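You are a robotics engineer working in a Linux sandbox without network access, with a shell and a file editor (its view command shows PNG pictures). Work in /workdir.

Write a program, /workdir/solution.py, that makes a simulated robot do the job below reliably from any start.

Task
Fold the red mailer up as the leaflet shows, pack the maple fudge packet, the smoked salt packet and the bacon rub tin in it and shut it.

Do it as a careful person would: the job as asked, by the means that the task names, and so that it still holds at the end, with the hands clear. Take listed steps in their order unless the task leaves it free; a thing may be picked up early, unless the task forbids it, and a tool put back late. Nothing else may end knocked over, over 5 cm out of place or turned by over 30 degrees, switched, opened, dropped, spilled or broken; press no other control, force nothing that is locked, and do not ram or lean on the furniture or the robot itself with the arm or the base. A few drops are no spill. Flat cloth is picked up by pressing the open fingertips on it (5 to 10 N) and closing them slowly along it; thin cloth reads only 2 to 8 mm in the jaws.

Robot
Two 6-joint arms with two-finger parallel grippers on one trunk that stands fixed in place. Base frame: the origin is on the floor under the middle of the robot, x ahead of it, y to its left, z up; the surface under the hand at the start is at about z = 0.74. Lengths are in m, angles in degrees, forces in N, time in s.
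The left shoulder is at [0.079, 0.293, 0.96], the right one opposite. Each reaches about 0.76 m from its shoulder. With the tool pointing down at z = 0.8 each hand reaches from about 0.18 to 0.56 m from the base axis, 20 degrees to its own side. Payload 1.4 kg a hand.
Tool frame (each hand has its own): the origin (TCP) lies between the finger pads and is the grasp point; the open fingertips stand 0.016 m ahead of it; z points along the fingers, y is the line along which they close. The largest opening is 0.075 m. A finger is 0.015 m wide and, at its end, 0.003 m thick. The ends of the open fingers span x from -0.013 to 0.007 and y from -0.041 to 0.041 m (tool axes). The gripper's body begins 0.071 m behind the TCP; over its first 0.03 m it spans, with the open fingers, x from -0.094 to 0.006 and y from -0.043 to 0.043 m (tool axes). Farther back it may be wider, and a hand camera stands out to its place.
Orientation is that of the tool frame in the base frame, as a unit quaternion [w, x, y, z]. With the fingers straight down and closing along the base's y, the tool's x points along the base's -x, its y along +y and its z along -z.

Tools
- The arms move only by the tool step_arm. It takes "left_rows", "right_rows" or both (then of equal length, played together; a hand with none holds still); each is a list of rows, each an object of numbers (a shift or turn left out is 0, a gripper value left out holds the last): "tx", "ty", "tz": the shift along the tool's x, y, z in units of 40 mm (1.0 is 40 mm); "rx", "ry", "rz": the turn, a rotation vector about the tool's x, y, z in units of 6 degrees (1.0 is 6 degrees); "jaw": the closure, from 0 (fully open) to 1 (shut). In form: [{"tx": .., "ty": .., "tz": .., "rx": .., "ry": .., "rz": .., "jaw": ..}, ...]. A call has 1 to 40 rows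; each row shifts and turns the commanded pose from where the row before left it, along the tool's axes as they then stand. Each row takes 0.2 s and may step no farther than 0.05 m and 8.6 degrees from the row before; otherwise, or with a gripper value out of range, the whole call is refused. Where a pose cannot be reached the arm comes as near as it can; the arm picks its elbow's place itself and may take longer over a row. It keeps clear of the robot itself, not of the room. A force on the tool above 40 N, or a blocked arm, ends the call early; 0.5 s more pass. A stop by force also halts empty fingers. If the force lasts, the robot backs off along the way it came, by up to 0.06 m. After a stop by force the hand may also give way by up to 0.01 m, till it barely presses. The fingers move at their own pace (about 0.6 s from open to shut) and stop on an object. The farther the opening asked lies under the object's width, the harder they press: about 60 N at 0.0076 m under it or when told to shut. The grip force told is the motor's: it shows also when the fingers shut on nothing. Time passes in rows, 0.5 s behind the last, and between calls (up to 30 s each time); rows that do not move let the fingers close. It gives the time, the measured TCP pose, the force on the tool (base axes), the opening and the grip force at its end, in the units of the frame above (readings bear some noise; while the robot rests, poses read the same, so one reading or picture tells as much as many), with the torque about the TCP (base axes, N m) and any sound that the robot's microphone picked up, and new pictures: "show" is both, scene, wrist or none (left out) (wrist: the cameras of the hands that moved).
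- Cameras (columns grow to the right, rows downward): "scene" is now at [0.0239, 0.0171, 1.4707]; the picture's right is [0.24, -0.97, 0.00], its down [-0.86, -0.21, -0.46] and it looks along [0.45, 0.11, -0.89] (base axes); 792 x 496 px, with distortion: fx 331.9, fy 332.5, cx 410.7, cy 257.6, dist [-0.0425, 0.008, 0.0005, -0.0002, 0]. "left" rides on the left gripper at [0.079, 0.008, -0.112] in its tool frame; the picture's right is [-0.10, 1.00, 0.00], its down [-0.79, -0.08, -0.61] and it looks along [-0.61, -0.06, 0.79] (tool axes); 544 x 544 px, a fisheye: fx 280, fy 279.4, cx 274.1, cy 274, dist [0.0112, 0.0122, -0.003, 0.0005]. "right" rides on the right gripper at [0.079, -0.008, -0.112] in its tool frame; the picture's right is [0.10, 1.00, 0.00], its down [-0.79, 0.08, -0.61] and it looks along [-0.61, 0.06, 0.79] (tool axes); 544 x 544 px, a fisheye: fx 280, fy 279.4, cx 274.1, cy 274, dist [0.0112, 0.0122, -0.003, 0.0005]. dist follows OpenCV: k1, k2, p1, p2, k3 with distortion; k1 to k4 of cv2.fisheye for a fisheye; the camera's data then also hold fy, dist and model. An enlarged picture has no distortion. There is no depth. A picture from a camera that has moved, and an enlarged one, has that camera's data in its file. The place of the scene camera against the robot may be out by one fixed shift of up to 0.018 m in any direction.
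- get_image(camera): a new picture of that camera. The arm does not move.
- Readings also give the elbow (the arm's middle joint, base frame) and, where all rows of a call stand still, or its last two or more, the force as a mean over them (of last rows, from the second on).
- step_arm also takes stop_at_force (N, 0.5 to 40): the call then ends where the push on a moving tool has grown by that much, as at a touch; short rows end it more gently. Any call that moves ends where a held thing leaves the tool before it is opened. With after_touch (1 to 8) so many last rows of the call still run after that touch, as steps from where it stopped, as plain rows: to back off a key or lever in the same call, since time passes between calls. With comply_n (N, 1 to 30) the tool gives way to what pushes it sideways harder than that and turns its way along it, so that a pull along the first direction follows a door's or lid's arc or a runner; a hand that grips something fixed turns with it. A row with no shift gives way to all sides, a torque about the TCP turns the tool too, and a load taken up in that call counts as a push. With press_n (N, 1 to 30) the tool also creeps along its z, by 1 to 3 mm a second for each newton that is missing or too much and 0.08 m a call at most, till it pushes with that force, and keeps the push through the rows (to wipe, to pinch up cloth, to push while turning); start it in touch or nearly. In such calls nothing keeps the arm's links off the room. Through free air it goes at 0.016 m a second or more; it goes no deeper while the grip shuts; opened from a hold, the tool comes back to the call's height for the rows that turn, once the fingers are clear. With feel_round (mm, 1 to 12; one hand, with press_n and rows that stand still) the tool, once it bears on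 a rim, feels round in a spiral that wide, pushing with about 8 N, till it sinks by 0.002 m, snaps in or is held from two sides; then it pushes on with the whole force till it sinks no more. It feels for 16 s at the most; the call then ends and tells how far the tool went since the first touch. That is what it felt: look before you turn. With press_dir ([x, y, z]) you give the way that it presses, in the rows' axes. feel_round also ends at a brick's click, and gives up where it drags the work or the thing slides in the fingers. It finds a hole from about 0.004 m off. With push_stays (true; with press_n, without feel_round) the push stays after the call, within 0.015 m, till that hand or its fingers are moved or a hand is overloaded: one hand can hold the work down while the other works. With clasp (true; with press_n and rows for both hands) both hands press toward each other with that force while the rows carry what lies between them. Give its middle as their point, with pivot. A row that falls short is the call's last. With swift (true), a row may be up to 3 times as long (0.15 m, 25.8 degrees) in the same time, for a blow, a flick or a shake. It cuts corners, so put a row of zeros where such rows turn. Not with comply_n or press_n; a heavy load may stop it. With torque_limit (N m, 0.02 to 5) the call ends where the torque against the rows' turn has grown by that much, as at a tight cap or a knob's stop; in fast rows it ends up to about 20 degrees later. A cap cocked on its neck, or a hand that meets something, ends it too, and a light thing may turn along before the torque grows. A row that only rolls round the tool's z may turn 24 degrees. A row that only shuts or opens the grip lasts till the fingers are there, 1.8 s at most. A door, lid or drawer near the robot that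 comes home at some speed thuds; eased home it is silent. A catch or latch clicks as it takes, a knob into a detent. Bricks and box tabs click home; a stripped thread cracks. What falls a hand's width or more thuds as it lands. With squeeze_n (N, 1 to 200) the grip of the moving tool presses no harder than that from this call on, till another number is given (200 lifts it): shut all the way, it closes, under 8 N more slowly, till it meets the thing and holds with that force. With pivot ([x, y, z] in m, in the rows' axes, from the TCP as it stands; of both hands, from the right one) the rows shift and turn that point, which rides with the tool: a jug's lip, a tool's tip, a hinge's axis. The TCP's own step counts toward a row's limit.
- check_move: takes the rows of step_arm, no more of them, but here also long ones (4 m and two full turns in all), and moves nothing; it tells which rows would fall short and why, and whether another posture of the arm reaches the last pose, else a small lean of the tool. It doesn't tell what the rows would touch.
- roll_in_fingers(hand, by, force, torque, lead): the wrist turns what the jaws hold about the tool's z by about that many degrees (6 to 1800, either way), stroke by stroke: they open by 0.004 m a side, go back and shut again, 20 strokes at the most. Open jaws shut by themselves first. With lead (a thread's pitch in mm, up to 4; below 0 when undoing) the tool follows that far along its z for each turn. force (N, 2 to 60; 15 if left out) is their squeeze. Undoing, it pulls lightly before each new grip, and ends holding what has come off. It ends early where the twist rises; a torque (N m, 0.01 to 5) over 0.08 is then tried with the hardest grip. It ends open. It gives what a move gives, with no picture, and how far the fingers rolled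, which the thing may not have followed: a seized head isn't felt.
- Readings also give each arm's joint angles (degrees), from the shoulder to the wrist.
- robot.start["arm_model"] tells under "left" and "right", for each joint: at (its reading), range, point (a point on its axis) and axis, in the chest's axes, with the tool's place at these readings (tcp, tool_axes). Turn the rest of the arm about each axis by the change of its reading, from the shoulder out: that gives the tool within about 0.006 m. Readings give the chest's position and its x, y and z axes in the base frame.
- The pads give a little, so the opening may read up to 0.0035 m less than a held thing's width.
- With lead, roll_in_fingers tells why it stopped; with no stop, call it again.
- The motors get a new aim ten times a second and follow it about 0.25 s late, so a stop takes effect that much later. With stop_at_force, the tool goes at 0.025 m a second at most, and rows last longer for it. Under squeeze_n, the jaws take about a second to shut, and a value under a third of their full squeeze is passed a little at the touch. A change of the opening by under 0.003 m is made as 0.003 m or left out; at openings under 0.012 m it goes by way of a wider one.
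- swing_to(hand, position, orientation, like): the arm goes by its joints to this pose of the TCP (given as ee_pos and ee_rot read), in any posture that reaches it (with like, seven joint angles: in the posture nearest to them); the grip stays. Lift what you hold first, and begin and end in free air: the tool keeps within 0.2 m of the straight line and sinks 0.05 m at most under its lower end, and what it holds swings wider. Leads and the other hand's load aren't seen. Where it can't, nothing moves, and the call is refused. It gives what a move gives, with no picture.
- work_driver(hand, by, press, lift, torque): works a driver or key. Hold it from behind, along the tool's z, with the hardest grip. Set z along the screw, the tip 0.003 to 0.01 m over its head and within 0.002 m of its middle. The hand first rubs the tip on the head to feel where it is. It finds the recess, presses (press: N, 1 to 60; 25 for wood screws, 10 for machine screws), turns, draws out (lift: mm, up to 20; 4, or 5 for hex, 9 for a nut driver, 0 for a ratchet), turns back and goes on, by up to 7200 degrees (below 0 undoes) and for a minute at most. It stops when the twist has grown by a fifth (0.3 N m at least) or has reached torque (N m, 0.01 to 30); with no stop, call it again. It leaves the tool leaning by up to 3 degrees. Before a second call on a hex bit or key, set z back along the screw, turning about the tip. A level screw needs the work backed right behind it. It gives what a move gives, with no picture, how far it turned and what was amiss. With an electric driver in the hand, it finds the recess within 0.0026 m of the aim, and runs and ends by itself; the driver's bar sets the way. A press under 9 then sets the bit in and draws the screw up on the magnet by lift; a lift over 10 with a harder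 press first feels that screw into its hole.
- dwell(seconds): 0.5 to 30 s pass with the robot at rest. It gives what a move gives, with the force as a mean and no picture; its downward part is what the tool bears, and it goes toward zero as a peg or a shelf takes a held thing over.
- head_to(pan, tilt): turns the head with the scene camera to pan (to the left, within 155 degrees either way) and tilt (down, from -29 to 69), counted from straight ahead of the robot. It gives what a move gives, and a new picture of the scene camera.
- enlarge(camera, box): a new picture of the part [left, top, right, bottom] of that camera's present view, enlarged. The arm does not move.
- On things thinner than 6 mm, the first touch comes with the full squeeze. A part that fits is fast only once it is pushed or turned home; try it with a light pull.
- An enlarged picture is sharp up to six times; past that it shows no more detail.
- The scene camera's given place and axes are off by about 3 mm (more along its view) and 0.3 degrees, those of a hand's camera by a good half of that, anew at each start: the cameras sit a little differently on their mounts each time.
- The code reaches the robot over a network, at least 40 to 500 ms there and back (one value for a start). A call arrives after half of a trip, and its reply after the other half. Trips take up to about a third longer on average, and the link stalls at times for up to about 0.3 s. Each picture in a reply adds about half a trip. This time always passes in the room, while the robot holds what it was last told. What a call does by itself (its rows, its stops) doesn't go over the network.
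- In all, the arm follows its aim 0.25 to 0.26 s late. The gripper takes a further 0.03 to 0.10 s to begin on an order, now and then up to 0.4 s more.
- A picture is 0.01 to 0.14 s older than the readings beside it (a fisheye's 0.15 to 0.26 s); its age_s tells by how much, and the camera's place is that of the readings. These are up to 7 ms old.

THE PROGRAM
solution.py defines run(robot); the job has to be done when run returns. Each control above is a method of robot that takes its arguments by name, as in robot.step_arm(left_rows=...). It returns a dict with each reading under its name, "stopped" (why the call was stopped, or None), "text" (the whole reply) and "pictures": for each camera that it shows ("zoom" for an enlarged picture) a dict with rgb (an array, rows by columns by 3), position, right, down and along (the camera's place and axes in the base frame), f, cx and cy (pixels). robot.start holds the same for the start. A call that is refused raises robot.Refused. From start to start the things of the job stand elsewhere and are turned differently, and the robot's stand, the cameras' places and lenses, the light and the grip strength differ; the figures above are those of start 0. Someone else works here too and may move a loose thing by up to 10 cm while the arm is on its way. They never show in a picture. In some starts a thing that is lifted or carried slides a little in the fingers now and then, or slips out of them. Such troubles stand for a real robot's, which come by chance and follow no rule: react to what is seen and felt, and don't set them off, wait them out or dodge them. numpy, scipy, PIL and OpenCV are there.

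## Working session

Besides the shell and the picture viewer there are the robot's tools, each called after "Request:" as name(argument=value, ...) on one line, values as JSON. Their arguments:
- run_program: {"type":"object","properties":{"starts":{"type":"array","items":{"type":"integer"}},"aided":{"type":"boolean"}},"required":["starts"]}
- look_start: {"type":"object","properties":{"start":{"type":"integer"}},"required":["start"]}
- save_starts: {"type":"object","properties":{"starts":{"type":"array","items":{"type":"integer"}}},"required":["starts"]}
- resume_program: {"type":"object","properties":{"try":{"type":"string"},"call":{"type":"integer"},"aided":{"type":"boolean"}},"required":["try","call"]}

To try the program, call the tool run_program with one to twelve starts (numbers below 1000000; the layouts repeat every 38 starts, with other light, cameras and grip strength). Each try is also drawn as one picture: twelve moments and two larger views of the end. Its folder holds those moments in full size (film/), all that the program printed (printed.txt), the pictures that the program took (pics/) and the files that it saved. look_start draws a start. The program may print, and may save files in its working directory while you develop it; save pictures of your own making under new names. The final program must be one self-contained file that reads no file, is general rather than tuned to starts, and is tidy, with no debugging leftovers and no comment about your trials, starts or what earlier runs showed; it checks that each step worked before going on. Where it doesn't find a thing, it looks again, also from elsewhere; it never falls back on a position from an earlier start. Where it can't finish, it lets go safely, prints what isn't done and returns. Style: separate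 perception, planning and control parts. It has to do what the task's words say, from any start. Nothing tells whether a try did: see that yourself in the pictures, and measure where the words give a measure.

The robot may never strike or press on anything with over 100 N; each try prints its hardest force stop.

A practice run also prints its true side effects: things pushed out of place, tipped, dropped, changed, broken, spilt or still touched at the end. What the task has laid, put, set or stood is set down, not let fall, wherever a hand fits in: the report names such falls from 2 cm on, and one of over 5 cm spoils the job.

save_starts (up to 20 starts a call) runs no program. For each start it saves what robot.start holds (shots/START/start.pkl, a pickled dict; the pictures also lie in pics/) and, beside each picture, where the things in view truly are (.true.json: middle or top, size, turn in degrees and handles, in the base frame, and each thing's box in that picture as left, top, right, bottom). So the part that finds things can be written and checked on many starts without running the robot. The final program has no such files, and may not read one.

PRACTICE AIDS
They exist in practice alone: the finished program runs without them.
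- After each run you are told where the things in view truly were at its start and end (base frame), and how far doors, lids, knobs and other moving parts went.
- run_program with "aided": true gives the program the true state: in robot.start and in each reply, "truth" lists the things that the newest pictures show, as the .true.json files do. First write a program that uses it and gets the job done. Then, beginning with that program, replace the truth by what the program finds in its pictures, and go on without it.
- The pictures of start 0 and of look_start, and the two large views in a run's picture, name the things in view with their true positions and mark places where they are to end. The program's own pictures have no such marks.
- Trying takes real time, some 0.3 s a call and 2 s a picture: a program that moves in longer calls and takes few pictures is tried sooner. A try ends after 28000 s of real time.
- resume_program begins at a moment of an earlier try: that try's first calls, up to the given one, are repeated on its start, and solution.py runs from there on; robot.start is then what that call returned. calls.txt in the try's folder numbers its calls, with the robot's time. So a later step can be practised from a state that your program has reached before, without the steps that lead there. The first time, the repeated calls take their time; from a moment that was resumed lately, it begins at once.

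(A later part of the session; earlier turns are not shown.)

```bash
cd /workdir/dev; cat src/00_head.py src/10_model.py src/20_control.py
```

```text
"""Folds the red mailer, packs the two packets and the tin in it and shuts it.

Lengths are in millimetres, angles in degrees and forces in newtons. The world frame is the
robot's base frame, lifted to the table top. The mailer's frame lies under the middle of its
bottom, with x to the right, y toward the lid and z up. A hand's frame is the tool frame, moved
to the ends of the fingers.
"""
import contextlib
import itertools

import cv2
import numpy as np
from scipy.spatial import cKDTree
from scipy.spatial.transform import Rotation

HANDS = ("left", "right")
TABLE_HEIGHT = 740.0
X, Y, Z = np.eye(3)


class Failure(Exception):
    """The job cannot be finished."""


class Setback(Failure):
    """A step went wrong and may be tried again."""


# ==========================================================================================
# Geometry
# ==========================================================================================

def vec(*values):
    return np.array(values, float)


def norm(v):
    return float(np.linalg.norm(v))


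def unit(v):
    return np.asarray(v, float) / norm(v)


def sin(degrees):
    return np.sin(np.radians(degrees))


def cos(degrees):
    return np.cos(np.radians(degrees))


def tan(degrees):
    return np.tan(np.radians(degrees))


def wrap(degrees):
    return (degrees + 180.0) % 360.0 - 180.0


def bearing(v):
    return float(np.degrees(np.arctan2(v[1], v[0])))


def steps(first, last, size):
    """Values from first to last, at most `size` apart."""
    return np.linspace(first, last, int(abs(last - first) / size + 0.999) + 1)


def between(keys, at):
    """Interpolates in a table that maps numbers to tuples."""
    return [float(np.interp(at, list(keys), column)) for column in zip(*keys.values())]


def cross(a, b):
    return a[..., [1, 2, 0]] * b[..., [2, 0, 1]] - a[..., [2, 0, 1]] * b[..., [1, 2, 0]]


def skew(v):
    return np.array([[0.0, -v[2], v[1]], [v[2], 0.0, -v[0]], [-v[1], v[0], 0.0]])


def rot_exp(w):
    """Rotation matrix of a rotation vector in radians."""
    angle = float(np.sqrt(w[0] * w[0] + w[1] * w[1] + w[2] * w[2]))
    if angle < 1e-12:
        return np.eye(3)
    k = skew(np.asarray(w) / angle)
    return np.eye(3) + np.sin(angle) * k + (1 - np.cos(angle)) * (k @ k)


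def rot_log(R):
    """Rotation vector in radians of a rotation matrix."""
    v = np.array([R[2, 1] - R[1, 2], R[0, 2] - R[2, 0], R[1, 0] - R[0, 1]]) / 2
    sine, cosine = norm(v), (np.trace(R) - 1) / 2
    if cosine < -0.99:
        return Rotation.from_matrix(R).as_rotvec()
    return v if sine < 1e-9 else v * np.arctan2(sine, cosine) / sine


def turn(axis, degrees):
    return rot_exp(unit(axis) * np.radians(degrees))


def world_point(metres):
    """A point given in the robot's base frame, in the world frame."""
    return np.asarray(metres, float) * 1000 - TABLE_HEIGHT * Z


class Pose:
    """A rigid frame: origin p and axes R."""

    def __init__(self, p=(0, 0, 0), R=None):
        self.p = np.asarray(p, float)
        self.R = np.eye(3) if R is None else R

    @staticmethod
    def flat(x, y, yaw):
        return Pose((x, y, 0), turn(Z, yaw))

    @staticmethod
    def hinged(point, axis, degrees):
        """The motion that turns about an axis through a point."""
        R = turn(axis, degrees)
        return Pose(point - R @ point, R)

    @property
    def yaw(self):
        return bearing(self.R[:, 0])

    def __matmul__(self, other):
        return Pose(self.p + self.R @ other.p, self.R @ other.R)

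    def __call__(self, points):
        return np.asarray(points, float) @ self.R.T + self.p

    def inverse(self):
        return Pose(-self.R.T @ self.p, self.R.T)

    def shifted(self, shift):
        return Pose(self.p + shift, self.R)

    def nudged(self, twist):
        """Shifted by twist[:3] and turned about its own origin by twist[3:] (radians)."""
        return Pose(self.p + twist[:3], rot_exp(twist[3:]) @ self.R)

    def twist_to(self, other):
        return np.r_[other.p - self.p, rot_log(other.R @ self.R.T)]


WORLD = Pose()


# ==========================================================================================
# Models of the mailer and of the robot
# ==========================================================================================

CARD = 2.6
CREASE_TORQUE = 1.8  # N mm for each mm of a crease that is being bent
LEFT, RIGHT = -1, 1
SIDE_NAME = {LEFT: "left", RIGHT: "right"}


class Panel:
    """A stiff part of the blank: its outline as it lies flat, and the crease that carries it."""

    def __init__(self, parent, hinge, outward, outline):
        self.parent = parent
        self.hinge = vec(*hinge, CARD / 2)
        self.outward = vec(*outward, 0)
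        self.axis = cross(self.outward, Z)
        outline = np.array(outline, float)
        if np.sum(outline[:, 0] * np.roll(outline[:, 1], -1) - outline[:, 1] * np.roll(outline[:, 0], -1)) < 0:
            outline = outline[::-1]
        self.outline = np.c_[outline, np.full(len(outline), CARD / 2)]
        self.torque = CREASE_TORQUE * np.ptp(self.outline @ self.axis)


def mailer_panels():
    """The panels of the blank, each after the one that it hangs on."""
    def across(half):
        return half + [(-x, y) for x, y in half[::-1] if x]

    def along(half):
        return half + [(x, -y) for x, y in half[::-1]]

    panels = {
        "bottom": Panel(None, (0, 0), (1, 0), across([(98.3, -56.5), (98.3, 56.5)])),
        "front wall": Panel("bottom", (0, -56.5), (0, -1), across(
            [(0, -108.5), (6, -110.5), (9.5, -115), (10, -119), (95.3, -119), (95.3, -56.5)])),
        "back wall": Panel("bottom", (0, 56.5), (0, 1), across([(95.3, 56.5), (95.3, 119.6)])),
        "lid": Panel("back wall", (0, 119.6), (0, 1), across([(87.6, 119.6), (87.6, 229.3)])),
        "tuck flap": Panel("lid", (0, 229.3), (0, 1), across(
            [(82.7, 229.3), (82.7, 263), (81, 271.5), (76.3, 278.7), (69, 283.5), (60.7, 285.2)])),
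    }
    ear = [(95, 59.5), (143.5, 59.5), (147.5, 63.5), (147.5, 101.7), (122.5, 115.3), (95, 117.3)]
    wing = [(87.3, 121.5), (97, 123), (106, 127.5), (115, 134), (124, 143.5), (141.3, 168),
            (141.3, 203), (87.3, 222)]
    right_half = {
        "front ear": ("front wall", (95, -88), [(x, -y) for x, y in ear]),
        "back ear": ("back wall", (95, 88), ear),
        "outer wall": ("bottom", (98.3, 0), along([(98.3, 58), (161.4, 58)])),
        "wall top": ("outer wall", (161.4, 0), along([(161.4, 54), (168.1, 54)])),
        "inner wall": ("wall top", (168.1, 0), along([(168.1, 53.7), (230.4, 50.8)])),
        "lid wing": ("lid", (87.3, 175), wing),
    }
    for side, prefix in SIDE_NAME.items():
        for name, (parent, hinge, outline) in right_half.items():
            parent = f"{prefix} {parent}" if parent in right_half else parent
            panels[f"{prefix} {name}"] = Panel(parent, (side * hinge[0], hinge[1]), (side, 0),
                                               [(side * x, y) for x, y in outline])
    return panels


PANELS = mailer_panels()
CREASES = [name for name in PANELS if name != "bottom"]


def part(side, name):
    return f"{SIDE_NAME[side]} {name}"


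def hangs_on(name, creases):
    """Whether one of these creases carries the panel."""
    return name is not None and (name in creases or hangs_on(PANELS[name].parent, creases))


def fold(angles):
    """For each panel, the motion that takes it from the flat blank to its folded place."""
    motions = {"bottom": Pose()}
    for name in CREASES:
        panel, angle = PANELS[name], angles.get(name, 0.0)
        motions[name] = motions[panel.parent]
        if angle:
            motions[name] = motions[name] @ Pose.hinged(panel.hinge, panel.axis, angle)
    return motions


class Item:
    """A thing to be packed. Its frame lies under its middle, with x along its length."""

    HEIGHT = 18.0

    def __init__(self, name, length, width, tint):
        self.name, self.length, self.width, self.tint = name, length, width, vec(*tint)
        self.round = length == width
        if self.round:
            corners = [(cos(angle), sin(angle), 0) for angle in range(0, 360, 15)]
        else:
            corners = [(1, 1, 0), (-1, 1, 0), (-1, -1, 0), (1, -1, 0)]
        self.outline = np.array(corners) * vec(length / 2, width / 2, 0)

    def nearest_alike(self, place, other):
        """The same place, counted so that it is turned least against the other."""
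        swing = 0 if self.round else (place.yaw - other.yaw + 90) % 180 - 90
        return Pose(place.p, turn(Z, other.yaw + swing))


FUDGE = Item("maple fudge packet", 78, 40, (0.3, -1.5))
SALT = Item("smoked salt packet", 66, 40, (-0.45, 0.45))
TIN = Item("bacon rub tin", 49, 49, (-0.6, -0.35))
ITEMS = (FUDGE, SALT, TIN)


class Chain:
    """Kinematics of one arm as its motors read it. Joint angles are in radians."""

    JOINTS = [0, 1, 3, 4, 5, 6]
    FINGER_END = 16.0

    def __init__(self, model, chest):
        self.q0 = np.radians(model["at"])[self.JOINTS]
        self.limits = np.radians(model["range"])[self.JOINTS]
        self.points = chest(np.array(model["point"])[self.JOINTS] * 1000)
        self.axes = np.array([chest.R @ unit(model["axis"][i]) for i in self.JOINTS])
        axes = Rotation.from_matrix(np.array(model["tool_axes"]).T).as_matrix()
        self.hand = chest @ Pose(np.array(model["tcp"]) * 1000, axes) @ Pose(self.FINGER_END * Z)
        self._k = np.array([skew(axis) for axis in self.axes])
        self._kk = self._k @ self._k

    def links(self, q):
        """The hand's pose, and a point on each joint's axis with the axis itself."""
        d = (q - self.q0)[:, None, None]
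        turns = np.eye(3) + np.sin(d) * self._k + (1 - np.cos(d)) * self._kk
        R, t = np.eye(3), np.zeros(3)
        axes, points = np.empty((6, 3)), np.empty((6, 3))
        for i in range(6):
            axes[i], points[i] = R @ self.axes[i], R @ self.points[i] + t
            R = R @ turns[i]
            t = points[i] - R @ self.points[i]
        return Pose(t, R) @ self.hand, points, axes

    def forward(self, q):
        """The hand's pose and its Jacobian."""
        hand, points, axes = self.links(q)
        return hand, np.vstack([cross(axes, hand.p - points).T, axes.T])

    def inverse(self, goal, q, forward=None, margin=0.0):
        """The joint angles that come nearest to the goal from the guess q, and the miss."""
        forward = forward or self.forward
        weight = vec(1, 1, 1, 100, 100, 100)
        low, high = self.limits[:, 0] + margin, self.limits[:, 1] - margin
        q = np.clip(q, low, high)
        for _ in range(40):
            hand, J = forward(q)
            error, J = hand.twist_to(goal) * weight, J * weight[:, None]
            slope = J.T @ error
            J = J * ~((q <= low) & (slope < 0) | (q >= high) & (slope > 0))
            step = np.linalg.solve(J.T @ J + (10 + 2 * norm(error)) * np.eye(6), J.T @ error)
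            size = np.abs(step).max()
            if size < 2e-5:
                break
            q = np.clip(q + step * min(1.0, 0.4 / size), low, high)
        return q, norm(error)

    def guess(self, goal):
        """An elbow-up posture from which the inverse kinematics find the goal."""
        azimuth = np.radians(bearing(goal.p - self.points[0]))
        if self.axes[0][2] < 0:
            azimuth = -azimuth
        return np.r_[azimuth, np.radians([40, 85, 55, 90, 0])]


# ==========================================================================================
# Control
# ==========================================================================================

OPEN = 75.0


class Blocked(Setback):
    """The robot ended a motion early."""


class Lost(Blocked):
    """The robot ended a motion because something went out of the fingers."""


class Way:
    """A point of a hand's path: its pose, its opening, and the force and torque that it is to exert."""

    def __init__(self, pose, force=(0, 0, 0), width=None, torque=(0, 0, 0)):
        self.pose, self.width = pose, width
        self.force, self.torque = np.asarray(force, float), np.asarray(torque, float)

    @property
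    def load(self):
        return np.r_[self.force, self.torque]

    def seen_from(self, frame):
        """The same way, given in the frame in which `frame` places this one's."""
        return Way(frame @ self.pose, frame.R @ self.force, self.width, frame.R @ self.torque)


class Arm:
    """One arm. It turns paths into rows that allow for its soft and sticky joints."""

    STIFFNESS = vec(80, 80, 80, 10, 10, 10) * 1000
    DEAD_BAND = np.radians([0.35, 1.5, 0.95, 0.8, 0.8, 0.8])
    LIMIT_MARGIN, MOST_BEND = np.radians(2.0), np.radians(13.5)
    STAND_CORNER = vec(150, 153)
    FINGER_SPHERES = [(0, 1.5, -6, 8), (-4, 3, -17, 12), (-11, 4, -33, 18), (-6, 8, -55, 17), (-34, 8, -58, 22),
                      (-12, 10, -76, 21), (-42, 10, -78, 21), (-72, 10, -80, 21)]
    GRIPPER_SPHERES = [(x, y, -102, 27) for x in (-16, -44, -72) for y in (-22, 22)] + [
        (-44, 0, -135, 36), (-44, 0, -170, 36), (15, 0, -138, 15), (38, 0, -138, 15), (60, 0, -138, 15),
        (89, 0, -140, 24)]

    def __init__(self, name, start):
        self.name = name
        chest = Pose(world_point(start["chest position"]), np.array(start["chest axes"]).T)
        self.chain = Chain(start["arm_model"][name], chest)
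        self.joint_offsets, self.stand = np.zeros(6), Pose()
        self.bands = np.array([self.DEAD_BAND, self.DEAD_BAND])
        self.read(start)
        self.restart()
        self.width_sent = self.width

    def read(self, reply):
        w, x, y, z = reply[f"{self.name}_ee_rot"]
        tool = Pose(world_point(reply[f"{self.name}_ee_pos"]), Rotation.from_quat([x, y, z, w]).as_matrix())
        self.reading = tool @ Pose(Chain.FINGER_END * Z)
        joints = np.radians(reply[f"{self.name}_joint angles"])[Chain.JOINTS]
        self.q = self.chain.inverse(self.reading, joints)[0]
        self.width = reply[f"{self.name}_width"] * 1000
        self.sensed_force = np.array(reply[f"{self.name}_contact_force"], float)

    def restart(self):
        """Take the pose that is read as the one that is commanded."""
        self.aim, self.aim_q, self.goal_q = self.reading, self.q, self.q
        self.heading, self.load = np.zeros(6), np.zeros(6)

    def forward(self, q):
        """The hand's true pose at these joint readings, and its Jacobian."""
        hand, J = self.chain.forward(q + self.joint_offsets)
        return self.stand @ hand, J

    @property
    def pose(self):
        return self.forward(self.q)[0]

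    @property
    def goal(self):
        return self.forward(self.goal_q)[0]

    def solve(self, pose, q=None):
        """Joint readings for a true pose, and by how much they miss it."""
        return self.chain.inverse(pose, self.chain.guess(pose) if q is None else q, self.forward, self.LIMIT_MARGIN)

    def spheres(self, q=None, width=None, upper_arm=True):
        """Centres and radii of spheres that cover the arm and its gripper."""
        hand, points, axes = self.chain.links((self.q if q is None else q) + self.joint_offsets)
        half = (self.width if width is None else width) / 2
        gripper = [(x, side * (half + y), z, r) for side in (-1, 1) for x, y, z, r in self.FINGER_SPHERES]
        gripper = np.array(gripper + self.GRIPPER_SPHERES)
        motor = points[4] + 30 * axes[4] * np.sign((points[4] - points[5]) @ axes[4])
        centres, radii = [hand(gripper[:, :3]), motor], [gripper[:, 3], [38]]
        for joint, count, radius in ((1, 6 * upper_arm, 50), (2, 7, 44), (3, 2, 40), (4, 2, 38)):
            centres.append(np.linspace(points[joint], points[joint + 1], count))
            radii.append(np.full(count, radius))
        return self.stand(np.vstack(centres)), np.concatenate(radii)

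    def bend(self, q, load):
        """How far a load at the hand bends each joint."""
        return self.chain.forward(q)[1].T @ load / self.STIFFNESS

    def ease(self, ways, least=0.0):
        """How far the ways stay from the arm's limits, in about degrees; no use going on under `least`."""
        ease, q = 30.0, None
        for way in ways:
            q, miss = self.solve(way.pose, q)
            joints, (low, high) = np.degrees(q), np.degrees(self.chain.limits).T
            centres, radii = self.spheres(q, way.width, upper_arm=False)
            plate = np.hypot(*np.maximum(centres[:, [0, 2]] - self.STAND_CORNER, 0).T) - radii
            spare = np.degrees(self.MOST_BEND - np.abs(self.bend(q, way.load)).max())
            ease = min(ease, (joints - low).min() - 2, (high - joints).min() - 2, (joints[2] - 22) / 2, 146 - joints[2],
                       80 - abs(joints[4] - 90), plate.min() / 2, 4 * spare + 6, 30 - 30 * miss)
            if ease < least:
                break
        return ease

    def rows_along(self, ways, step, swing):
        """Rows for straight lines from way to way, at most `step` mm and `swing` degrees each."""
        rows, pose, load, width = [], self.goal, self.load, self.width_sent
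        for way in ways:
            twist, end_width = pose.twist_to(way.pose), width if way.width is None else way.width
            ramp = 2 if norm(load[:3]) < 1 and norm(way.force) > 9 else 1  # meet the work slowly
            count = int(max(norm(twist[:3]) / step, np.degrees(norm(twist[3:])) / swing,
                            ramp * norm(way.force - load[:3]) / 4.5, abs(end_width - width) / 25) + 0.99) or 1
            for share in np.arange(1, count + 1) / count:
                q = self.solve(pose.nudged(twist * share), self.goal_q)[0]
                rows += self._rows_to(q, load + (way.load - load) * share ** ramp)
                self._set_width(rows[-1], width + (end_width - width) * share, share == 1)
            pose, load, width = way.pose, way.load, end_width
        return rows

    def rows_by_joints(self, ways, step, swing):
        """Rows for a journey through free air, on which the joints turn evenly."""
        rows = []
        for way in ways:
            first, last = self.goal_q, self.solve(way.pose)[0]
            shift = norm(way.pose.p - self.goal.p)
            count = int(max(shift / step, np.degrees(np.abs(last - first).max()) / swing)) + 1
            for share in np.arange(1, count + 1) / count:
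                rows += self._rows_to(first + (last - first) * share, way.load)
        if ways[-1].width is not None:
            self._set_width(rows[0], ways[-1].width, True)
        return rows

    def _set_width(self, row, width, exact):
        if abs(width - self.width_sent) > (0.01 if exact else 3.5):
            self.width_sent = width
            row["jaw"] = float(np.clip(1 - width / OPEN, 0, 1))

    def _rows_to(self, q, load):
        """Aim beyond q by the joints' dead bands and by what the load bends them."""
        self.heading = np.clip(self.heading + (q - self.goal_q) / np.radians(0.15), -1, 1)
        self.goal_q, self.load = q, load
        bend = self.bend(q, load)
        bend *= min(1.0, self.MOST_BEND / (np.abs(bend).max() + 1e-9))
        aim_q = q + bend + self.heading * np.where(self.heading > 0, *self.bands)
        self.aim_q = np.clip(aim_q, *self.chain.limits.T)
        aim = self.chain.forward(self.aim_q)[0]
        to_tool = Pose(-Chain.FINGER_END * Z)
        change = (self.aim @ to_tool).inverse() @ aim @ to_tool
        self.aim = aim
        spin = rot_log(change.R)
        count = int(max(norm(change.p) / 49, np.degrees(norm(spin)) / 8.5)) + 1
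        rows = []
        for i in range(count):
            shift = rot_exp(spin * i / count).T @ change.p
            values = np.r_[shift / 40, np.degrees(spin) / 6] / count
            rows.append(dict(zip(("tx", "ty", "tz", "rx", "ry", "rz"), values.tolist())))
        return rows

    def learn_dead_bands(self):
        """At rest in free air, each joint trails its aim by its dead band."""
        trail = (self.aim_q - self.q) * self.heading
        for i in np.flatnonzero(np.abs(self.heading) == 1):
            band = self.bands[int(self.heading[i] < 0)]
            band[i] += 0.6 * (np.clip(trail[i], 0.2 * self.DEAD_BAND[i], 2 * self.DEAD_BAND[i]) - band[i])


class Body:
    """The robot: moves the two arms together and keeps their readings."""

    def __init__(self, robot):
        self.robot = robot
        self.arms = {name: Arm(name, robot.start) for name in HANDS}
        self.clicks = 0

    def move(self, paths, step=12.0, swing=5.0, rest=1, **options):
        """Lead each hand in straight lines along its ways, then rest for some rows."""
        rows = {hand: self.arms[hand].rows_along(ways, step, swing) for hand, ways in paths.items()}
        self._play(rows, rest, **options)

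    def travel(self, hand, ways):
        """Take a hand through free air along its ways."""
        self._play({hand: self.arms[hand].rows_by_joints(ways, 35.0, 7.0)}, 2)
        self.arms[hand].learn_dead_bands()

    def wait(self, seconds):
        self._note(self.robot.dwell(seconds=seconds))

    def _play(self, rows, rest, **options):
        count = max(map(len, rows.values())) + rest
        rows = {hand: own + [{}] * (count - len(own)) for hand, own in rows.items()}
        for first in range(0, count, 40):
            reply = self.robot.step_arm(**{f"{hand}_rows": own[first:first + 40] for hand, own in rows.items()},
                                        **options)
            self._note(reply)
            if reply["stopped"]:
                self._restart(moving=rows)
                raise (Lost if "left the tool" in reply["stopped"] else Blocked)(reply["stopped"])
            short = [hand for hand in rows if f"{hand} hand out of reach" in reply["text"]]
            for hand in short:
                self._command_anew(hand, reply)
            if short:
                raise Blocked(f"the {short[0]} hand fell short")

    def _command_anew(self, hand, reply):
        """Where a hand fell short, the robot has changed its command: set that to the pose that is read."""
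        self.arms[hand].restart()
        with contextlib.suppress(self.robot.Refused):
            self._note(self.robot.swing_to(hand=hand, position=reply[f"{hand}_ee_pos"],
                                           orientation=reply[f"{hand}_ee_rot"], like=reply[f"{hand}_joint angles"]))

    def _restart(self, moving):
        """A stop leaves both arms slack where they are. One that was holding takes up its load again."""
        holding = {hand: Way(arm.goal, arm.load[:3], None, arm.load[3:])
                   for hand, arm in self.arms.items() if hand not in moving and arm.load.any()}
        for arm in self.arms.values():
            arm.restart()
        for hand in moving:
            self.arms[hand].width_sent = self.arms[hand].width
        if holding:
            self.move({hand: [way] for hand, way in holding.items()})

    def _note(self, reply):
        self.clicks += sum(line.count("click") for line in reply["text"].splitlines() if line.startswith("heard"))
        for arm in self.arms.values():
            arm.read(reply)
```

```bash
cd /workdir/dev; cat src/50_hands.py src/45_room.py
```

```text
# ==========================================================================================
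# Control: what the hands can do
# ==========================================================================================

class Hands:
    """Moves the hands, by default in the mailer's frame, and holds the mailer with one of them."""

    def __init__(self, body, sight):
        self.body, self.sight, self.tracker = body, sight, sight.tracker
        self.holder, self.grip = None, None

    def arm(self, side):
        return self.body.arms[SIDE_NAME[side]]

    def room(self, held=None):
        return Room(self.sight, self.body.arms, held)

    def move(self, side, ways, frame=None, **pace):
        frame = frame or self.tracker.place
        self.body.move({SIDE_NAME[side]: [way.seen_from(frame) for way in ways]}, **pace)

    def nudge(self, side, way, **pace):
        """Move fingers that close on card which gives way; the robot may take that for a lost hold."""
        for _ in range(4):
            try:
                return self.move(side, [way], **pace)
            except Lost:
                pass
        raise Setback("the card does not follow the fingers")

    def travel(self, side, way, frame=None, held=None):
        """Take a hand through free air to a way."""
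        way = way.seen_from(frame or self.tracker.place)
        self.body.travel(SIDE_NAME[side], self.room(held).journey(self.arm(side), way))

    def come_to(self, side, way):
        """Take a hand to a way in free air, and there correct its place by its own camera."""
        for _ in range(3):
            before = self.tracker.place
            self.travel(side, way)
            self.sight.look(SIDE_NAME[side])
            if norm(self.tracker.place.p - before.p) < 30:
                return

    @staticmethod
    def resting_way(side):
        """Where a hand leaves the view of the table free, in the world's frame."""
        return Way(Pose((290, -side * 400, 210), turn(Z, -90) @ stance(side, 10, 0, -60)))

    def stand_by(self, *sides):
        for side in sides:
            if norm(self.arm(side).goal.p - self.resting_way(side).pose.p) > 40:
                self.travel(side, self.resting_way(side), WORLD)

    def withdraw(self, side, *shifts, width=None, frame=None):
        """Ease off and leave along these shifts."""
        here = Way((frame or self.tracker.place).inverse() @ self.arm(side).goal)
        ways = [slack(here, width=width)] + [slack(here, shift) for shift in np.cumsum(shifts, 0)]
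        self.move(side, ways, frame, step=18, rest=0)

    def back_off(self):
        """After a mishap, open both hands and draw them out along their fingers."""
        for side in sorted((LEFT, RIGHT), key=lambda side: side == self.holder):
            arm = self.arm(side)
            try:
                if norm(arm.goal.p - self.resting_way(side).pose.p) > 40:
                    width = min(arm.width + 14, OPEN) if arm.width > 1 else None
                    self.withdraw(side, -35 * arm.goal.R[:, 2], 45 * unit(Z - arm.goal.R[:, 2]), width=width, frame=WORLD)
                    self.stand_by(side)
            except Blocked:
                continue
        self.holder = self.grip = None

    def press(self, side, spot, R, force):
        """Hold the flat card down with the fingertips."""
        touch = Way(standing_on(vec(*spot, CARD), R), width=0)
        self.come_to(side, slack(touch, 75 * Z))
        self.move(side, [slack(touch, 8 * Z), touch, Way(touch.pose, -force * Z)], step=10)
        self.tracker.tipped = False

    def drag(self, point, shift):
        """Slide something over the table with a fingertip on a point of its top, in the world's frame."""
        tip, ease = easiest(self.body.arms, fingertips(),
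                            lambda tip: [tip.way(at) for at in (point, point + 45 * Z, point + shift)])
        if ease < -5:
            raise Setback("no hand reaches that far")
        side, force = tip.side, 2.5 * unit(shift) - 5 * Z
        self.stand_by(-side)
        self.travel(side, tip.way(point + 45 * Z), WORLD)
        self.move(side, [tip.way(point + 8 * Z), tip.way(point), tip.way(point, -5 * Z), tip.way(point, force),
                         tip.way(point + shift, force), tip.way(point + shift, -5 * Z)], WORLD, step=8)
        self.withdraw(side, 50 * Z, frame=WORLD)
        self.stand_by(side)

    def pinch(self, grip, down=0.0):
        """Hold the mailer by its front wall."""
        side = grip.side
        if self.grip != grip:
            self.let_go()
            self.stand_by(-side)
            slant = -31 * cos(min(self.tracker.angles["front wall"], 90)) * Y
            self.come_to(side, slack(grip.pinch(90, height=95), slant, 72))
            self.holder, self.grip = side, grip
            self.move(side, [slack(grip.pinch(90, height=height), slant) for height in (70, 24)], rest=2)
            self.nudge(side, grip.pinch(90, width=0), rest=3, squeeze_n=200)
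            if self.arm(side).width < 1:
                raise Setback("the front wall is not between the fingers")
            self.tracker.expect_angle("front wall", 89, 2)
        if down:
            self.move(side, [grip.pinch(88, down)], rest=2)

    def hold_down(self, side):
        """Hold the mailer with the fingertips on the top of a rolled wall."""
        if self.holder != side or self.grip:
            self.let_go()
            hold = wall_top_way(side)
            self.come_to(side, slack(hold, 35 * Z + side * 30 * X))
            self.holder = side
            self.move(side, [slack(hold, 12 * Z + side * 5 * X), slack(hold), hold], step=8, rest=2)

    def let_go(self):
        """Take the hand that holds the mailer off it, and aside."""
        side = self.holder
        if self.grip:
            self.move(side, [self.grip.pinch(90), self.grip.pinch(90, width=50)], rest=1)
        if side:
            self.withdraw(side, (75 if self.grip else 50) * Z)
            self.holder = self.grip = None
            self.stand_by(side)

    def pick_up(self, item, grasp):
        """Take an item off the table, after a look at it from right above."""
        sight, side = self.sight, grasp.side
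        for _ in range(3):
            before = sight.items[item]
            self.travel(side, grasp.way(55, OPEN), before)
            picture = sight.picture(SIDE_NAME[side])
            if not (sight.check_item(item, picture) or sight.find_item(item, picture)):
                raise Setback(f"the {item.name} is not where it was")
            place = sight.items[item] = item.nearest_alike(sight.items[item], before)
            if norm(place.p - before.p) < 20 and abs(wrap(place.yaw - before.yaw)) < 15:
                break
            if self.room(item).grasp_ease(grasp, place) < -2:
                raise Setback(f"the {item.name} has been moved")
        self.move(side, [grasp.way(height, min(item.width + 28, OPEN)) for height in (35, 0)], place, step=10, rest=2)
        self.move(side, [grasp.way(0, 0)], place, rest=5, squeeze_n=15)
        self.check_hold(side, item)
        self.move(side, [grasp.way(40)], place, step=10)
        self.check_hold(side, item)

    def check_hold(self, side, item):
        if abs(self.arm(side).width + 1.5 - item.width) > 4.5:
            raise Setback(f"the {item.name} is not in the fingers")

    def set_down(self, item, grasp, place, height, play):
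        """Carry the item to above a place, let it down there, and open the fingers by some play."""
        side, touch = grasp.side, grasp.way().seen_from(place)
        self.travel(side, slack(touch, height * Z), WORLD, item)
        self.check_hold(side, item)
        self.move(side, [slack(touch, 8 * Z), Way(touch.pose, -2 * Z)], WORLD, step=10, rest=2)
        self.move(side, [Way(touch.pose, width=self.arm(side).width + play)], WORLD, rest=2, squeeze_n=200)
        self.sight.items[item] = Pose((*place.p[:2], 0), turn(Z, place.yaw))
        self.withdraw(side, 30 * unit(Z - touch.pose.R[:, 2]), (height - 25) * Z, frame=WORLD)




# ==========================================================================================
# Planning: grips, places and journeys in the room
# ==========================================================================================

BLANK = np.vstack([points for points, _, _ in EDGE_SAMPLES.values()])
BLANK_MIDDLE = Pose(60 * Y)


def rectangle(left, right, near, far):
    return np.array([(left, near, 0), (right, near, 0), (right, far, 0), (left, far, 0)], float)


def panel_cloud(outline, spacing=12.0):
    """Points all over a panel."""
    points = np.array(list(itertools.product(*(steps(low, high, spacing) for low, high in
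                                               zip(outline.min(0) + 1e-3, outline.max(0) - 1e-3)))))
    return points[inside_outline(points, outline)]


PANEL_CLOUDS = {name: panel_cloud(panel.outline) for name, panel in PANELS.items()}

# The table space that the mailer and the hands need while it lies flat, and once its walls stand.
FLAT_ZONE = [convex(BLANK), rectangle(0, 215, 130, 240)]
BOX_ZONE = [rectangle(-285, 285, -70, 110), rectangle(-150, 150, -125, 0)]


def easiest(arms, options, ways_of):
    """The option whose ways lie farthest from the limits of the arm on its side, and that ease."""
    best, most = None, -np.inf
    for option in options:
        ease = arms[SIDE_NAME[option.side]].ease(ways_of(option), most)
        if ease > most:
            best, most = option, ease
    return best, most


def biting_grip(arms, place):
    """The easiest grip for raising the front wall of a blank at this place, and its ease."""
    def ways_of(grip):
        ways = [grip.pinch(118, 6, 0, 35), grip.bite(0, OPEN, 23, 7, width=OPEN),
                grip.bite(28, 66, 23, 2, 5.5, 66), grip.pinch(90, 0, OPEN, 90)]
        return [way.seen_from(place) for way in ways]

    return easiest(arms, front_grips(), ways_of)


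def working_place(table, yaw, zone):
    """The place in front of the robot where the table bears the mailer and leaves the zone free."""
    borne = np.vstack([rectangle(-80, 80, -40, 40), rectangle(-215, 215, -8, 10)])
    rim = np.vstack([np.linspace(polygon, np.roll(polygon, 1, 0), 12).reshape(-1, 3) for polygon in zone])

    def cost(place):
        lack = max(20 - table.room(place(rim)).min(), 0) + np.maximum(12 - table.support(place(borne)), 0).mean()
        return 10 * lack + abs(place.p[0] - 400) + 2 * abs(place.p[1])

    return min((Pose.flat(x, y, yaw) for x in range(310, 431, 5) for y in range(-60, 61, 20)), key=cost)


def route(table, first, last):
    """Places of the mailer from one to another, on a way that gives room to what stands on the table."""
    twist = (first @ BLANK_MIDDLE).twist_to(last @ BLANK_MIDDLE)
    shares = np.linspace(0, 1, int(max(norm(twist[:3]) / 30, np.degrees(norm(twist[3:])) / 9)) + 2)
    wanted = min(20, *(table.room(place(BLANK)).min() for place in (first, last)))

    def places(bow):
        return [(first @ BLANK_MIDDLE).nudged(twist * share).shifted(bow * min(1, 4 * share, 4 - 4 * share))
                @ BLANK_MIDDLE.inverse() for share in shares]

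    def cost(bow):
        lack = max(max(wanted - table.room(place(BLANK)).min(), 50 - table.support(place(BLANK_MIDDLE.p)), 0)
                   for place in places(bow))
        return 20 * lack + norm(bow)

    return places(min((vec(x, y, 0) for x in range(-100, 41, 20) for y in (-60, 0, 60)), key=cost))


def farthest_carry(arms, places, favourite):
    """The grip on the front wall that takes the mailer farthest along these places, and those it gets to."""
    for count in range(len(places), 1, -1):
        def ways_of(grip):
            return [grip.pinch(90, width=2).seen_from(place) for place in places[:count]] + [
                grip.pinch(90, width=OPEN, height=90).seen_from(place) for place in (places[0], places[count - 1])]

        for grips in ([favourite], front_grips()):
            grip, ease = easiest(arms, grips, ways_of)
            if ease > (2 if count > 2 else -3):
                return grip, places[:count]
    raise Setback("no hand reaches the front wall")


def swept(tracker, places):
    """The polygons that the mailer covers at these places."""
    return [panel(PANELS[name].outline) for place in places for name, panel in tracker.panel_places(place=place).items()]


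class Room:
    """What the arms have to keep clear of, as it is seen now."""

    MARGIN, THINGS_HEIGHT = 25.0, 300.0

    def __init__(self, sight, arms, held=None):
        self.arms, self.held = arms, held
        clouds = [place(PANEL_CLOUDS[name]) for name, place in sight.tracker.panel_places().items()]
        clouds += [place(item.outline + Item.HEIGHT * Z) for item, place in sight.items.items() if item is not held]
        foot = BENCH.points[cv2.morphologyEx(sight.table.things, cv2.MORPH_GRADIENT, disc(1)) > 0][::8]
        clouds += [foot + height * Z for height in steps(0, self.THINGS_HEIGHT, 25)]
        self.points = cKDTree(np.vstack(clouds))

    def clearance(self, arm, q, width):
        """How far an arm in this posture is from everything else."""
        centres, radii = arm.spheres(q, width)
        if self.held:
            centres = np.vstack([centres, arm.forward(q)[0](np.outer([-22, 0, 22], X) - 8 * Z)])
            radii = np.r_[radii, 22, 22, 22]
        other_centres, other_radii = next(other for other in self.arms.values() if other is not arm).spheres()
        other = (np.linalg.norm(centres[:, None] - other_centres, axis=2) - other_radii).min(1)
        return float((np.minimum.reduce([self.points.query(centres)[0], centres[:, 2], other]) - radii).min())

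    def journey(self, arm, way):
        """Ways through free air that end in this one: straight there if that is clear, else around."""
        width = max(arm.width, way.width or 0)
        first, last = arm.goal_q, arm.solve(way.pose)[0]
        ends = [self.clearance(arm, q, width) for q in (first, last)]

        def lack(stops):
            legs = list(zip([first] + stops, stops + [last]))
            path = np.vstack([np.linspace(a, b, int(np.degrees(np.abs(b - a).max()) / 3) + 2) for a, b in legs])
            gone = np.degrees([np.abs(path - q).max(1) for q in (first, last)])
            wanted = np.minimum(self.MARGIN, (np.array(ends)[:, None] - 2 + 0.5 * gone).min(0))
            return max(needed - self.clearance(arm, q, width) for q, needed in zip(path, wanted))

        def aside(pose, shift):
            return arm.solve(pose.shifted(shift))[0]

        outward, best = np.sign(arm.chain.points[0][1]) * Y, (lack([]), [])
        for size, direction in itertools.product((50, 100, 160), (Z, unit(Z - X), unit(Z + outward), outward, -X)):
            if best[0] <= 0:
                break
            leave, arrive = aside(arm.goal, size * direction), aside(way.pose, size * direction)
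            for stops in ([arrive], [leave], [leave, arrive]):
                best = min(best, (lack(stops), stops), key=lambda option: max(option[0], 0))
        if best[1] or best[0] > 0: print('   journey', arm.name, len(best[1]), round(best[0]), np.round(ends))  #dev
        return [Way(arm.forward(q)[0]) for q in best[1]] + [way]

    def grasp_ease(self, grasp, place, least=0.0):
        """How easily a hand takes an item at a place in this grasp, or sets it down there."""
        arm, ways = self.arms[SIDE_NAME[grasp.side]], [grasp.way(height, 66).seen_from(place) for height in (0, 55)]
        ease = arm.ease(ways, least)
        if ease < least:
            return ease
        for way in ways:
            centres, radii = arm.spheres(arm.solve(way.pose)[0], way.width)
            ease = min(ease, 2 * (self.points.query(centres)[0] - radii).min() + 16)
        return ease


def parking(room, sight, item, zone):
    """A grasp for an item and a place outside the zone from where it can be packed later, if there is one."""
    here, table = sight.items[item], sight.table
    grasps = [Grasp(side, heading, lean) for side in (LEFT, RIGHT) for heading in headings(item)
              for lean in (20, 0, -20, 35, 44)]
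    eases = {grasp: room.grasp_ease(grasp, here) for grasp in grasps}
    grasps = sorted((grasp for grasp in grasps if eases[grasp] > 0), key=lambda grasp: -min(eases[grasp], 12))[:6]
    spots = BENCH.points[::3, ::3].reshape(-1, 3)
    distances = BENCH.distances(BENCH.mask(zone))
    gaps = [distances[BENCH.cells(spots)] - item.length / 2 - 28,
            table.support(spots) - 42, table.room(spots) - 120]
    gaps += [np.linalg.norm(spots - place.p, axis=1) - 100 for other, place in sight.items.items() if other is not item]
    side, lack = np.sign(here.p[1] - sight.tracker.place.p[1]), np.maximum(-np.min(gaps, 0), 0)
    cost = 8 * lack + np.linalg.norm(spots - vec(430, side * 350, 0), axis=1)
    order = np.argsort(cost)
    for least, spot in itertools.product((8, 1), spots[order[lack[order] < 10][:120:4]]):
        for grasp, heading in itertools.product(grasps, (180, 155, 205, 130, 230, 90, 270)):
            place = Pose.flat(*spot[:2], heading - grasp.heading)
            if room.grasp_ease(grasp, place, least) >= least and any(
                    room.grasp_ease(later, place, least) >= least for later in packing_grasps(item)):
                return grasp, place
    return None
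```

```bash
cd /workdir/dev; cat src/40_paths.py
```

```text
# ==========================================================================================
# Planning: paths of the hands in the mailer's frame
# ==========================================================================================

def stance(side, inward, forward, camera):
    """Axes of a hand that comes from one side and points down, leaning inward and toward the lid.

    The bearing of its camera is counted from straight outward toward the lid.
    """
    z = unit(vec(-side * tan(inward), tan(forward), -1))
    x = vec(side * cos(camera), sin(camera), 0)
    x = unit(x - Z * (x @ z) / z[2])
    return np.stack([x, cross(z, x), z], 1)


def finger_edges():
    """Points on the long edges of one finger, whose inner face lies at y = 0."""
    back = np.arange(0, 60.1, 0.5)
    slant, thickness = np.interp(back, [0, 27, 60], [-5.5, -28, -56]), np.interp(back, [0, 27, 60], [3, 7, 19])
    return np.vstack([np.c_[x + 0 * back, y + 0 * back, -back] for x in (6.5, slant) for y in (0, thickness)])


FINGER = finger_edges()
SHUT_FINGERS = np.vstack([FINGER, FINGER * [1, -1, 1]])


def one_finger(R, toward, width):
    """The edges of that finger of an open hand which lies toward a direction, and its end."""
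    flip = vec(1, np.sign(R[:, 1] @ toward), 1)
    return (FINGER + width / 2 * Y) * flip, width / 2 * Y * flip


def standing_on(point, R):
    """The pose in which the lowest corner of the fingers' ends touches the height of a point."""
    return Pose(point - Z * (SHUT_FINGERS @ R[2]).min(), R)


def push(name, angles, spot, R, sense=1, finger=(SHUT_FINGERS, np.zeros(3)), crease=None, effort=1.0):
    """The way in which a fingertip bears on a spot of a panel and bends a crease.

    With sense 1 the finger is on the panel's outer face and folds it up, with -1 on its inner face.
    """
    motions, (edges, end) = fold(angles), finger
    motion, crease = motions[name], crease or name
    spot = vec(*spot, CARD / 2)
    local = (edges - end) @ R.T @ motion.R + spot
    depth = (sense * (local[inside_outline(local, PANELS[name].outline), 2] - CARD / 2)).max() + CARD / 2
    normal = sense * motion.R[:, 2]
    lever = (spot - PANELS[crease].hinge) @ PANELS[crease].outward
    return Way(Pose(motion(spot) - depth * normal - R @ end, R), normal * effort * PANELS[crease].torque / lever)


def slack(way, shift=(0, 0, 0), width=None):
    """The same way without its force, and shifted."""
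    return Way(way.pose.shifted(np.asarray(shift, float)), width=way.width if width is None else width)


class FrontGrip:
    """Ways of a hand that closes across the front wall, at some x and with some lean along it."""

    DEPTH, LEAST_HOLD, HINGE = 62.5, 22.0, PANELS["front wall"].hinge

    def __init__(self, side, x, lean, camera):
        self.side, self.x, self.R = side, x, stance(camera, lean, 0, 0)
        self.corner = -(FINGER[:, [0, 2]] @ self.R[2, [0, 2]]).min()

    def bite(self, roll, span=OPEN, down=0.0, forward=0.0, lift=0.0, width=None):
        """One fingertip bears on the bottom; the other, `span` from it, lifts the wall by its edge."""
        rolled = turn(-X, roll - 2)
        tip, half = vec(self.x, -49, CARD + self.corner), rolled @ Y * span / 2
        near, far = vec(0, forward, -down), rolled @ Z * lift
        return Way(Pose(tip - half, rolled @ self.R), near + far, width, cross(half, near - far))

    def climb(self, first, roll, down):
        """The fingers close on the slanting wall and right it, one sliding up its inner face."""
        held, rolled, ways = self.DEPTH * sin(first), turn(-X, roll), []
        for width in steps(self.DEPTH * cos(first), np.sqrt(max(self.LEAST_HOLD ** 2 - held ** 2, 0)), 5):
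            angle = np.degrees(np.arctan2(held, width))
            offset = vec(self.x, width / 2 - self.DEPTH * cos(angle), self.DEPTH * sin(angle) + 1 + self.corner - held)
            ways.append(Way(Pose(self.HINGE + rolled @ offset, rolled @ self.R), -down * Z, max(width - 2, 0),
                            cross(rolled @ Y * width / 2, -down * Z) - X * PANELS["front wall"].torque))
        return ways

    def pinch(self, angle, down=0.0, width=None, height=24.0):
        """The fingers lie along the wall, their ends at some height on it."""
        rolled = turn(-X, angle - 90)
        torque = -X * PANELS["front wall"].torque * (angle > 95)
        return Way(Pose(self.HINGE + rolled @ vec(self.x, 0, height), rolled @ self.R), -down * Z, width, torque)


def front_grips():
    return [FrontGrip(*option) for option in itertools.product((LEFT, RIGHT), (-70, -32, 32, 70), (0, 15, 30), (-1, 1))]


class Fingertip:
    """Ways of a hand whose shut fingers stand on a point and come from some heading."""

    def __init__(self, side, heading, lean, camera):
        self.side, self.R = side, turn(Z, heading) @ stance(RIGHT, lean, 0, camera)

    def way(self, point, force=(0, 0, 0)):
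        return Way(standing_on(point, self.R), force, 0)


def fingertips():
    return [Fingertip(*option) for option in itertools.product((LEFT, RIGHT), range(0, 360, 30), (10, 35, 58), (-90, 90))]


class Grasp:
    """Ways of a hand that holds an item, in the item's frame. Its camera lies toward the heading."""

    def __init__(self, side, heading, lean, offset=0.0):
        self.side, self.heading = side, heading
        self.pose = Pose.flat(0, 0, heading) @ standing_on(vec(offset, 0, 3), stance(RIGHT, lean, 0, 0))

    def way(self, height=0.0, width=None, force=(0, 0, 0)):
        return Way(self.pose.shifted(height * Z), force, width)


# Where the items go in the mailer, in the order of packing.
SLOTS = {FUDGE: vec(-54, 4, CARD), TIN: vec(51, -5, CARD), SALT: vec(-4, 2, CARD)}


def headings(item):
    return range(0, 360, 30 if item.round else 180)


def packing_grasps(item):
    """Grasps that lean enough to pass between the front wall and the upright lid."""
    return [Grasp(side, heading, 26, SLOTS[item][1] + 7) for side in (LEFT, RIGHT) for heading in headings(item)]


def packing_place(item, grasp, spot):
    """How an item is let down on a spot: beside a wall it leans a little, so that the fingers clear that."""
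    tilt = -13 * spot[0] / 54
    return Pose(spot + item.width / 2 * abs(sin(tilt)) * Z, turn(Y, tilt) @ turn(Z, -90 - grasp.heading))


# How a hand stands while it swings an ear. The lid's wing hangs over a back ear, so that this
# takes two strokes: one from behind the wing and one from in front of it.
EAR_STANCES = {
    "front": {30: (30, 0, 0), 90: (30, 9, 0), 130: (30, 9, 0), 160: (30, 4, 0)},
    "back, flat": {0: (56, 0, -90)},
    "back": {40: (42, 30, 30), 70: (42, 22, 22), 125: (38, 25, 15), 160: (35, 30, 20)},
}


def ear_way(side, wall, stances, angles, angle):
    """The shut fingers swing an ear inward. A back ear is pushed low down, to spare its wall."""
    name, y = part(side, f"{wall} ear"), -92 if wall == "front" else np.interp(angle, [100, 140], [75, 69])
    return push(name, {**angles, name: angle}, (side * 135, y), stance(side, *between(stances, angle)), effort=0.65)


def outer_wall_way(side, angle):
    """The shut fingers lift a side's three panels by their far end."""
    x, *lean = between({10: (216, 52, 0), 45: (205, 52, 10), 90: (190, 35, 20)}, angle)
    crease = part(side, "outer wall")
    return push(part(side, "inner wall"), {crease: angle}, (side * x, -8), stance(side, *lean, -90), crease=crease)


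def roll_way(side, outer, roll):
    """One finger of the open hand rolls the inner wall over, while the other backs the outer wall."""
    inward, width, reach = between({0: (30, 40, 45), 60: (28, 66, 45), 90: (22, 72, 45), 115: (18, 58, 45),
                                    140: (12, 46, 48), 165: (5, 30, 54), 180: (2, 22, 55)}, roll)
    R = stance(side, inward, 27, -90)
    angles = {part(side, "outer wall"): outer, part(side, "wall top"): roll / 2, part(side, "inner wall"): roll / 2}
    way = push(part(side, "inner wall"), angles, (side * (168 + reach), -8), R, finger=one_finger(R, -side * X, width))
    backing = np.clip((roll - 90) / 30, 0, 1) * way.force[0] * X
    return Way(way.pose, way.force - backing, width)


def squeezing_way(side, width, down=0.0):
    """The fingers lie on the two faces of a rolled wall."""
    return Way(standing_on(vec(side * 95, -4, 16 - down / 3), stance(side, 0, 27, -90)), -down * Z, width)


def seating_way(side, y, down):
    """The ends of the shut fingers lie across the top of a rolled wall."""
    return Way(standing_on(vec(side * 93, y, 68), stance(side, 0, 15, 0)), -down * Z, 0)


def wall_top_way(side):
    """The shut fingers stand on the top of a rolled wall."""
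    R = stance(side, 35, 22, -90)
    heights = SHUT_FINGERS @ R[2]
    corner = SHUT_FINGERS[heights < heights.min() + 0.3].mean(0)
    return Way(Pose(vec(side * 95, -12, 66) - R @ corner, R), -18 * Z, 0)


def wing_way(side, angles, angle):
    """The shut fingers swing a wing of the upright lid inward."""
    name = part(side, "lid wing")
    lean = between({0: (55, 5, -35), 75: (48, 12, -10), 120: (38, 24, 5), 160: (32, 38, 0)}, angle)
    angles = {**angles, name: angle, "lid": angles["lid"] + 5 * cos(angle)}
    return push(name, angles, (side * 118, 165), stance(side, *lean), effort=0.5)


def lid_pinch(side, name, angles, width=None, back=0.0, bend=0.0):
    """The fingers lie on the two faces of the lid or the tuck flap, coming slantwise from one side.

    They bend that panel's crease forward or backward with a share of its full torque.
    """
    x, y, lean = {"lid": (62, 185, 55), "tuck flap": (55, 257, 60)}[name]
    along, across = -vec(side * sin(lean), cos(lean), 0), -side * Z
    flat = Pose(vec(side * x, y, CARD / 2) - back * along, np.stack([cross(across, along), across, along], 1))
    return Way(fold(angles)[name] @ flat, width=width, torque=bend * PANELS[name].torque * X)


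def straightening_way(side, angles, effort):
    """The fingers pinch the lid and bend it backward, while they draw its crease forward."""
    way, force = lid_pinch(side, "lid", angles, bend=-effort), -5.5 * effort * Y
    crease = fold(angles)["lid"](PANELS["lid"].hinge) + way.pose.p[0] * X
    return Way(way.pose, force, None, way.torque + cross(crease - way.pose.p, force))


def closing_way(side, angles, lid, tuck, rest):
    """One finger of the open hand bends the tuck flap in; the other comes to bear on the lid's top."""
    angles, reach, width = {**angles, "lid": lid, "tuck flap": tuck}, 38, 43
    R = stance(side, *between({10: (28, 3), 22: (24, 5), 35: (20, 11), 48: (15, 14), 58: (12, 22), 67: (12, 32)}, lid), 0)
    way = push("tuck flap", angles, (0, 229.3 + reach), R, finger=one_finger(R, -Y, width))
    motions = fold(angles)
    point = motions["tuck flap"](vec(0, 229.3 + reach, 0))
    arms = [point - motions[name](PANELS[name].hinge) for name in ("lid", "tuck flap")]
    torques = [PANELS["lid"].torque * np.clip(lid / 10, 0, 1),
               PANELS["tuck flap"].torque * np.clip((tuck - rest) / (0.85 * rest), 0, 1)]
    force = np.linalg.solve([[-arm[2], arm[1]] for arm in arms], torques) * (CLOSING if tuck > 100 else 1)
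    return Way(way.pose, 0.85 * vec(0, *force), width)


def lid_way(side, angles, lid, effort=1.0):
    """The far finger of the open hand presses the lid down."""
    R = stance(side, 12, np.interp(lid, [67, 90], [32, 20]), 0)
    way = push("lid", {**angles, "lid": lid}, (0, 191), R, finger=one_finger(R, Y, 68), effort=effort)
    return Way(way.pose, way.force, 68)
```

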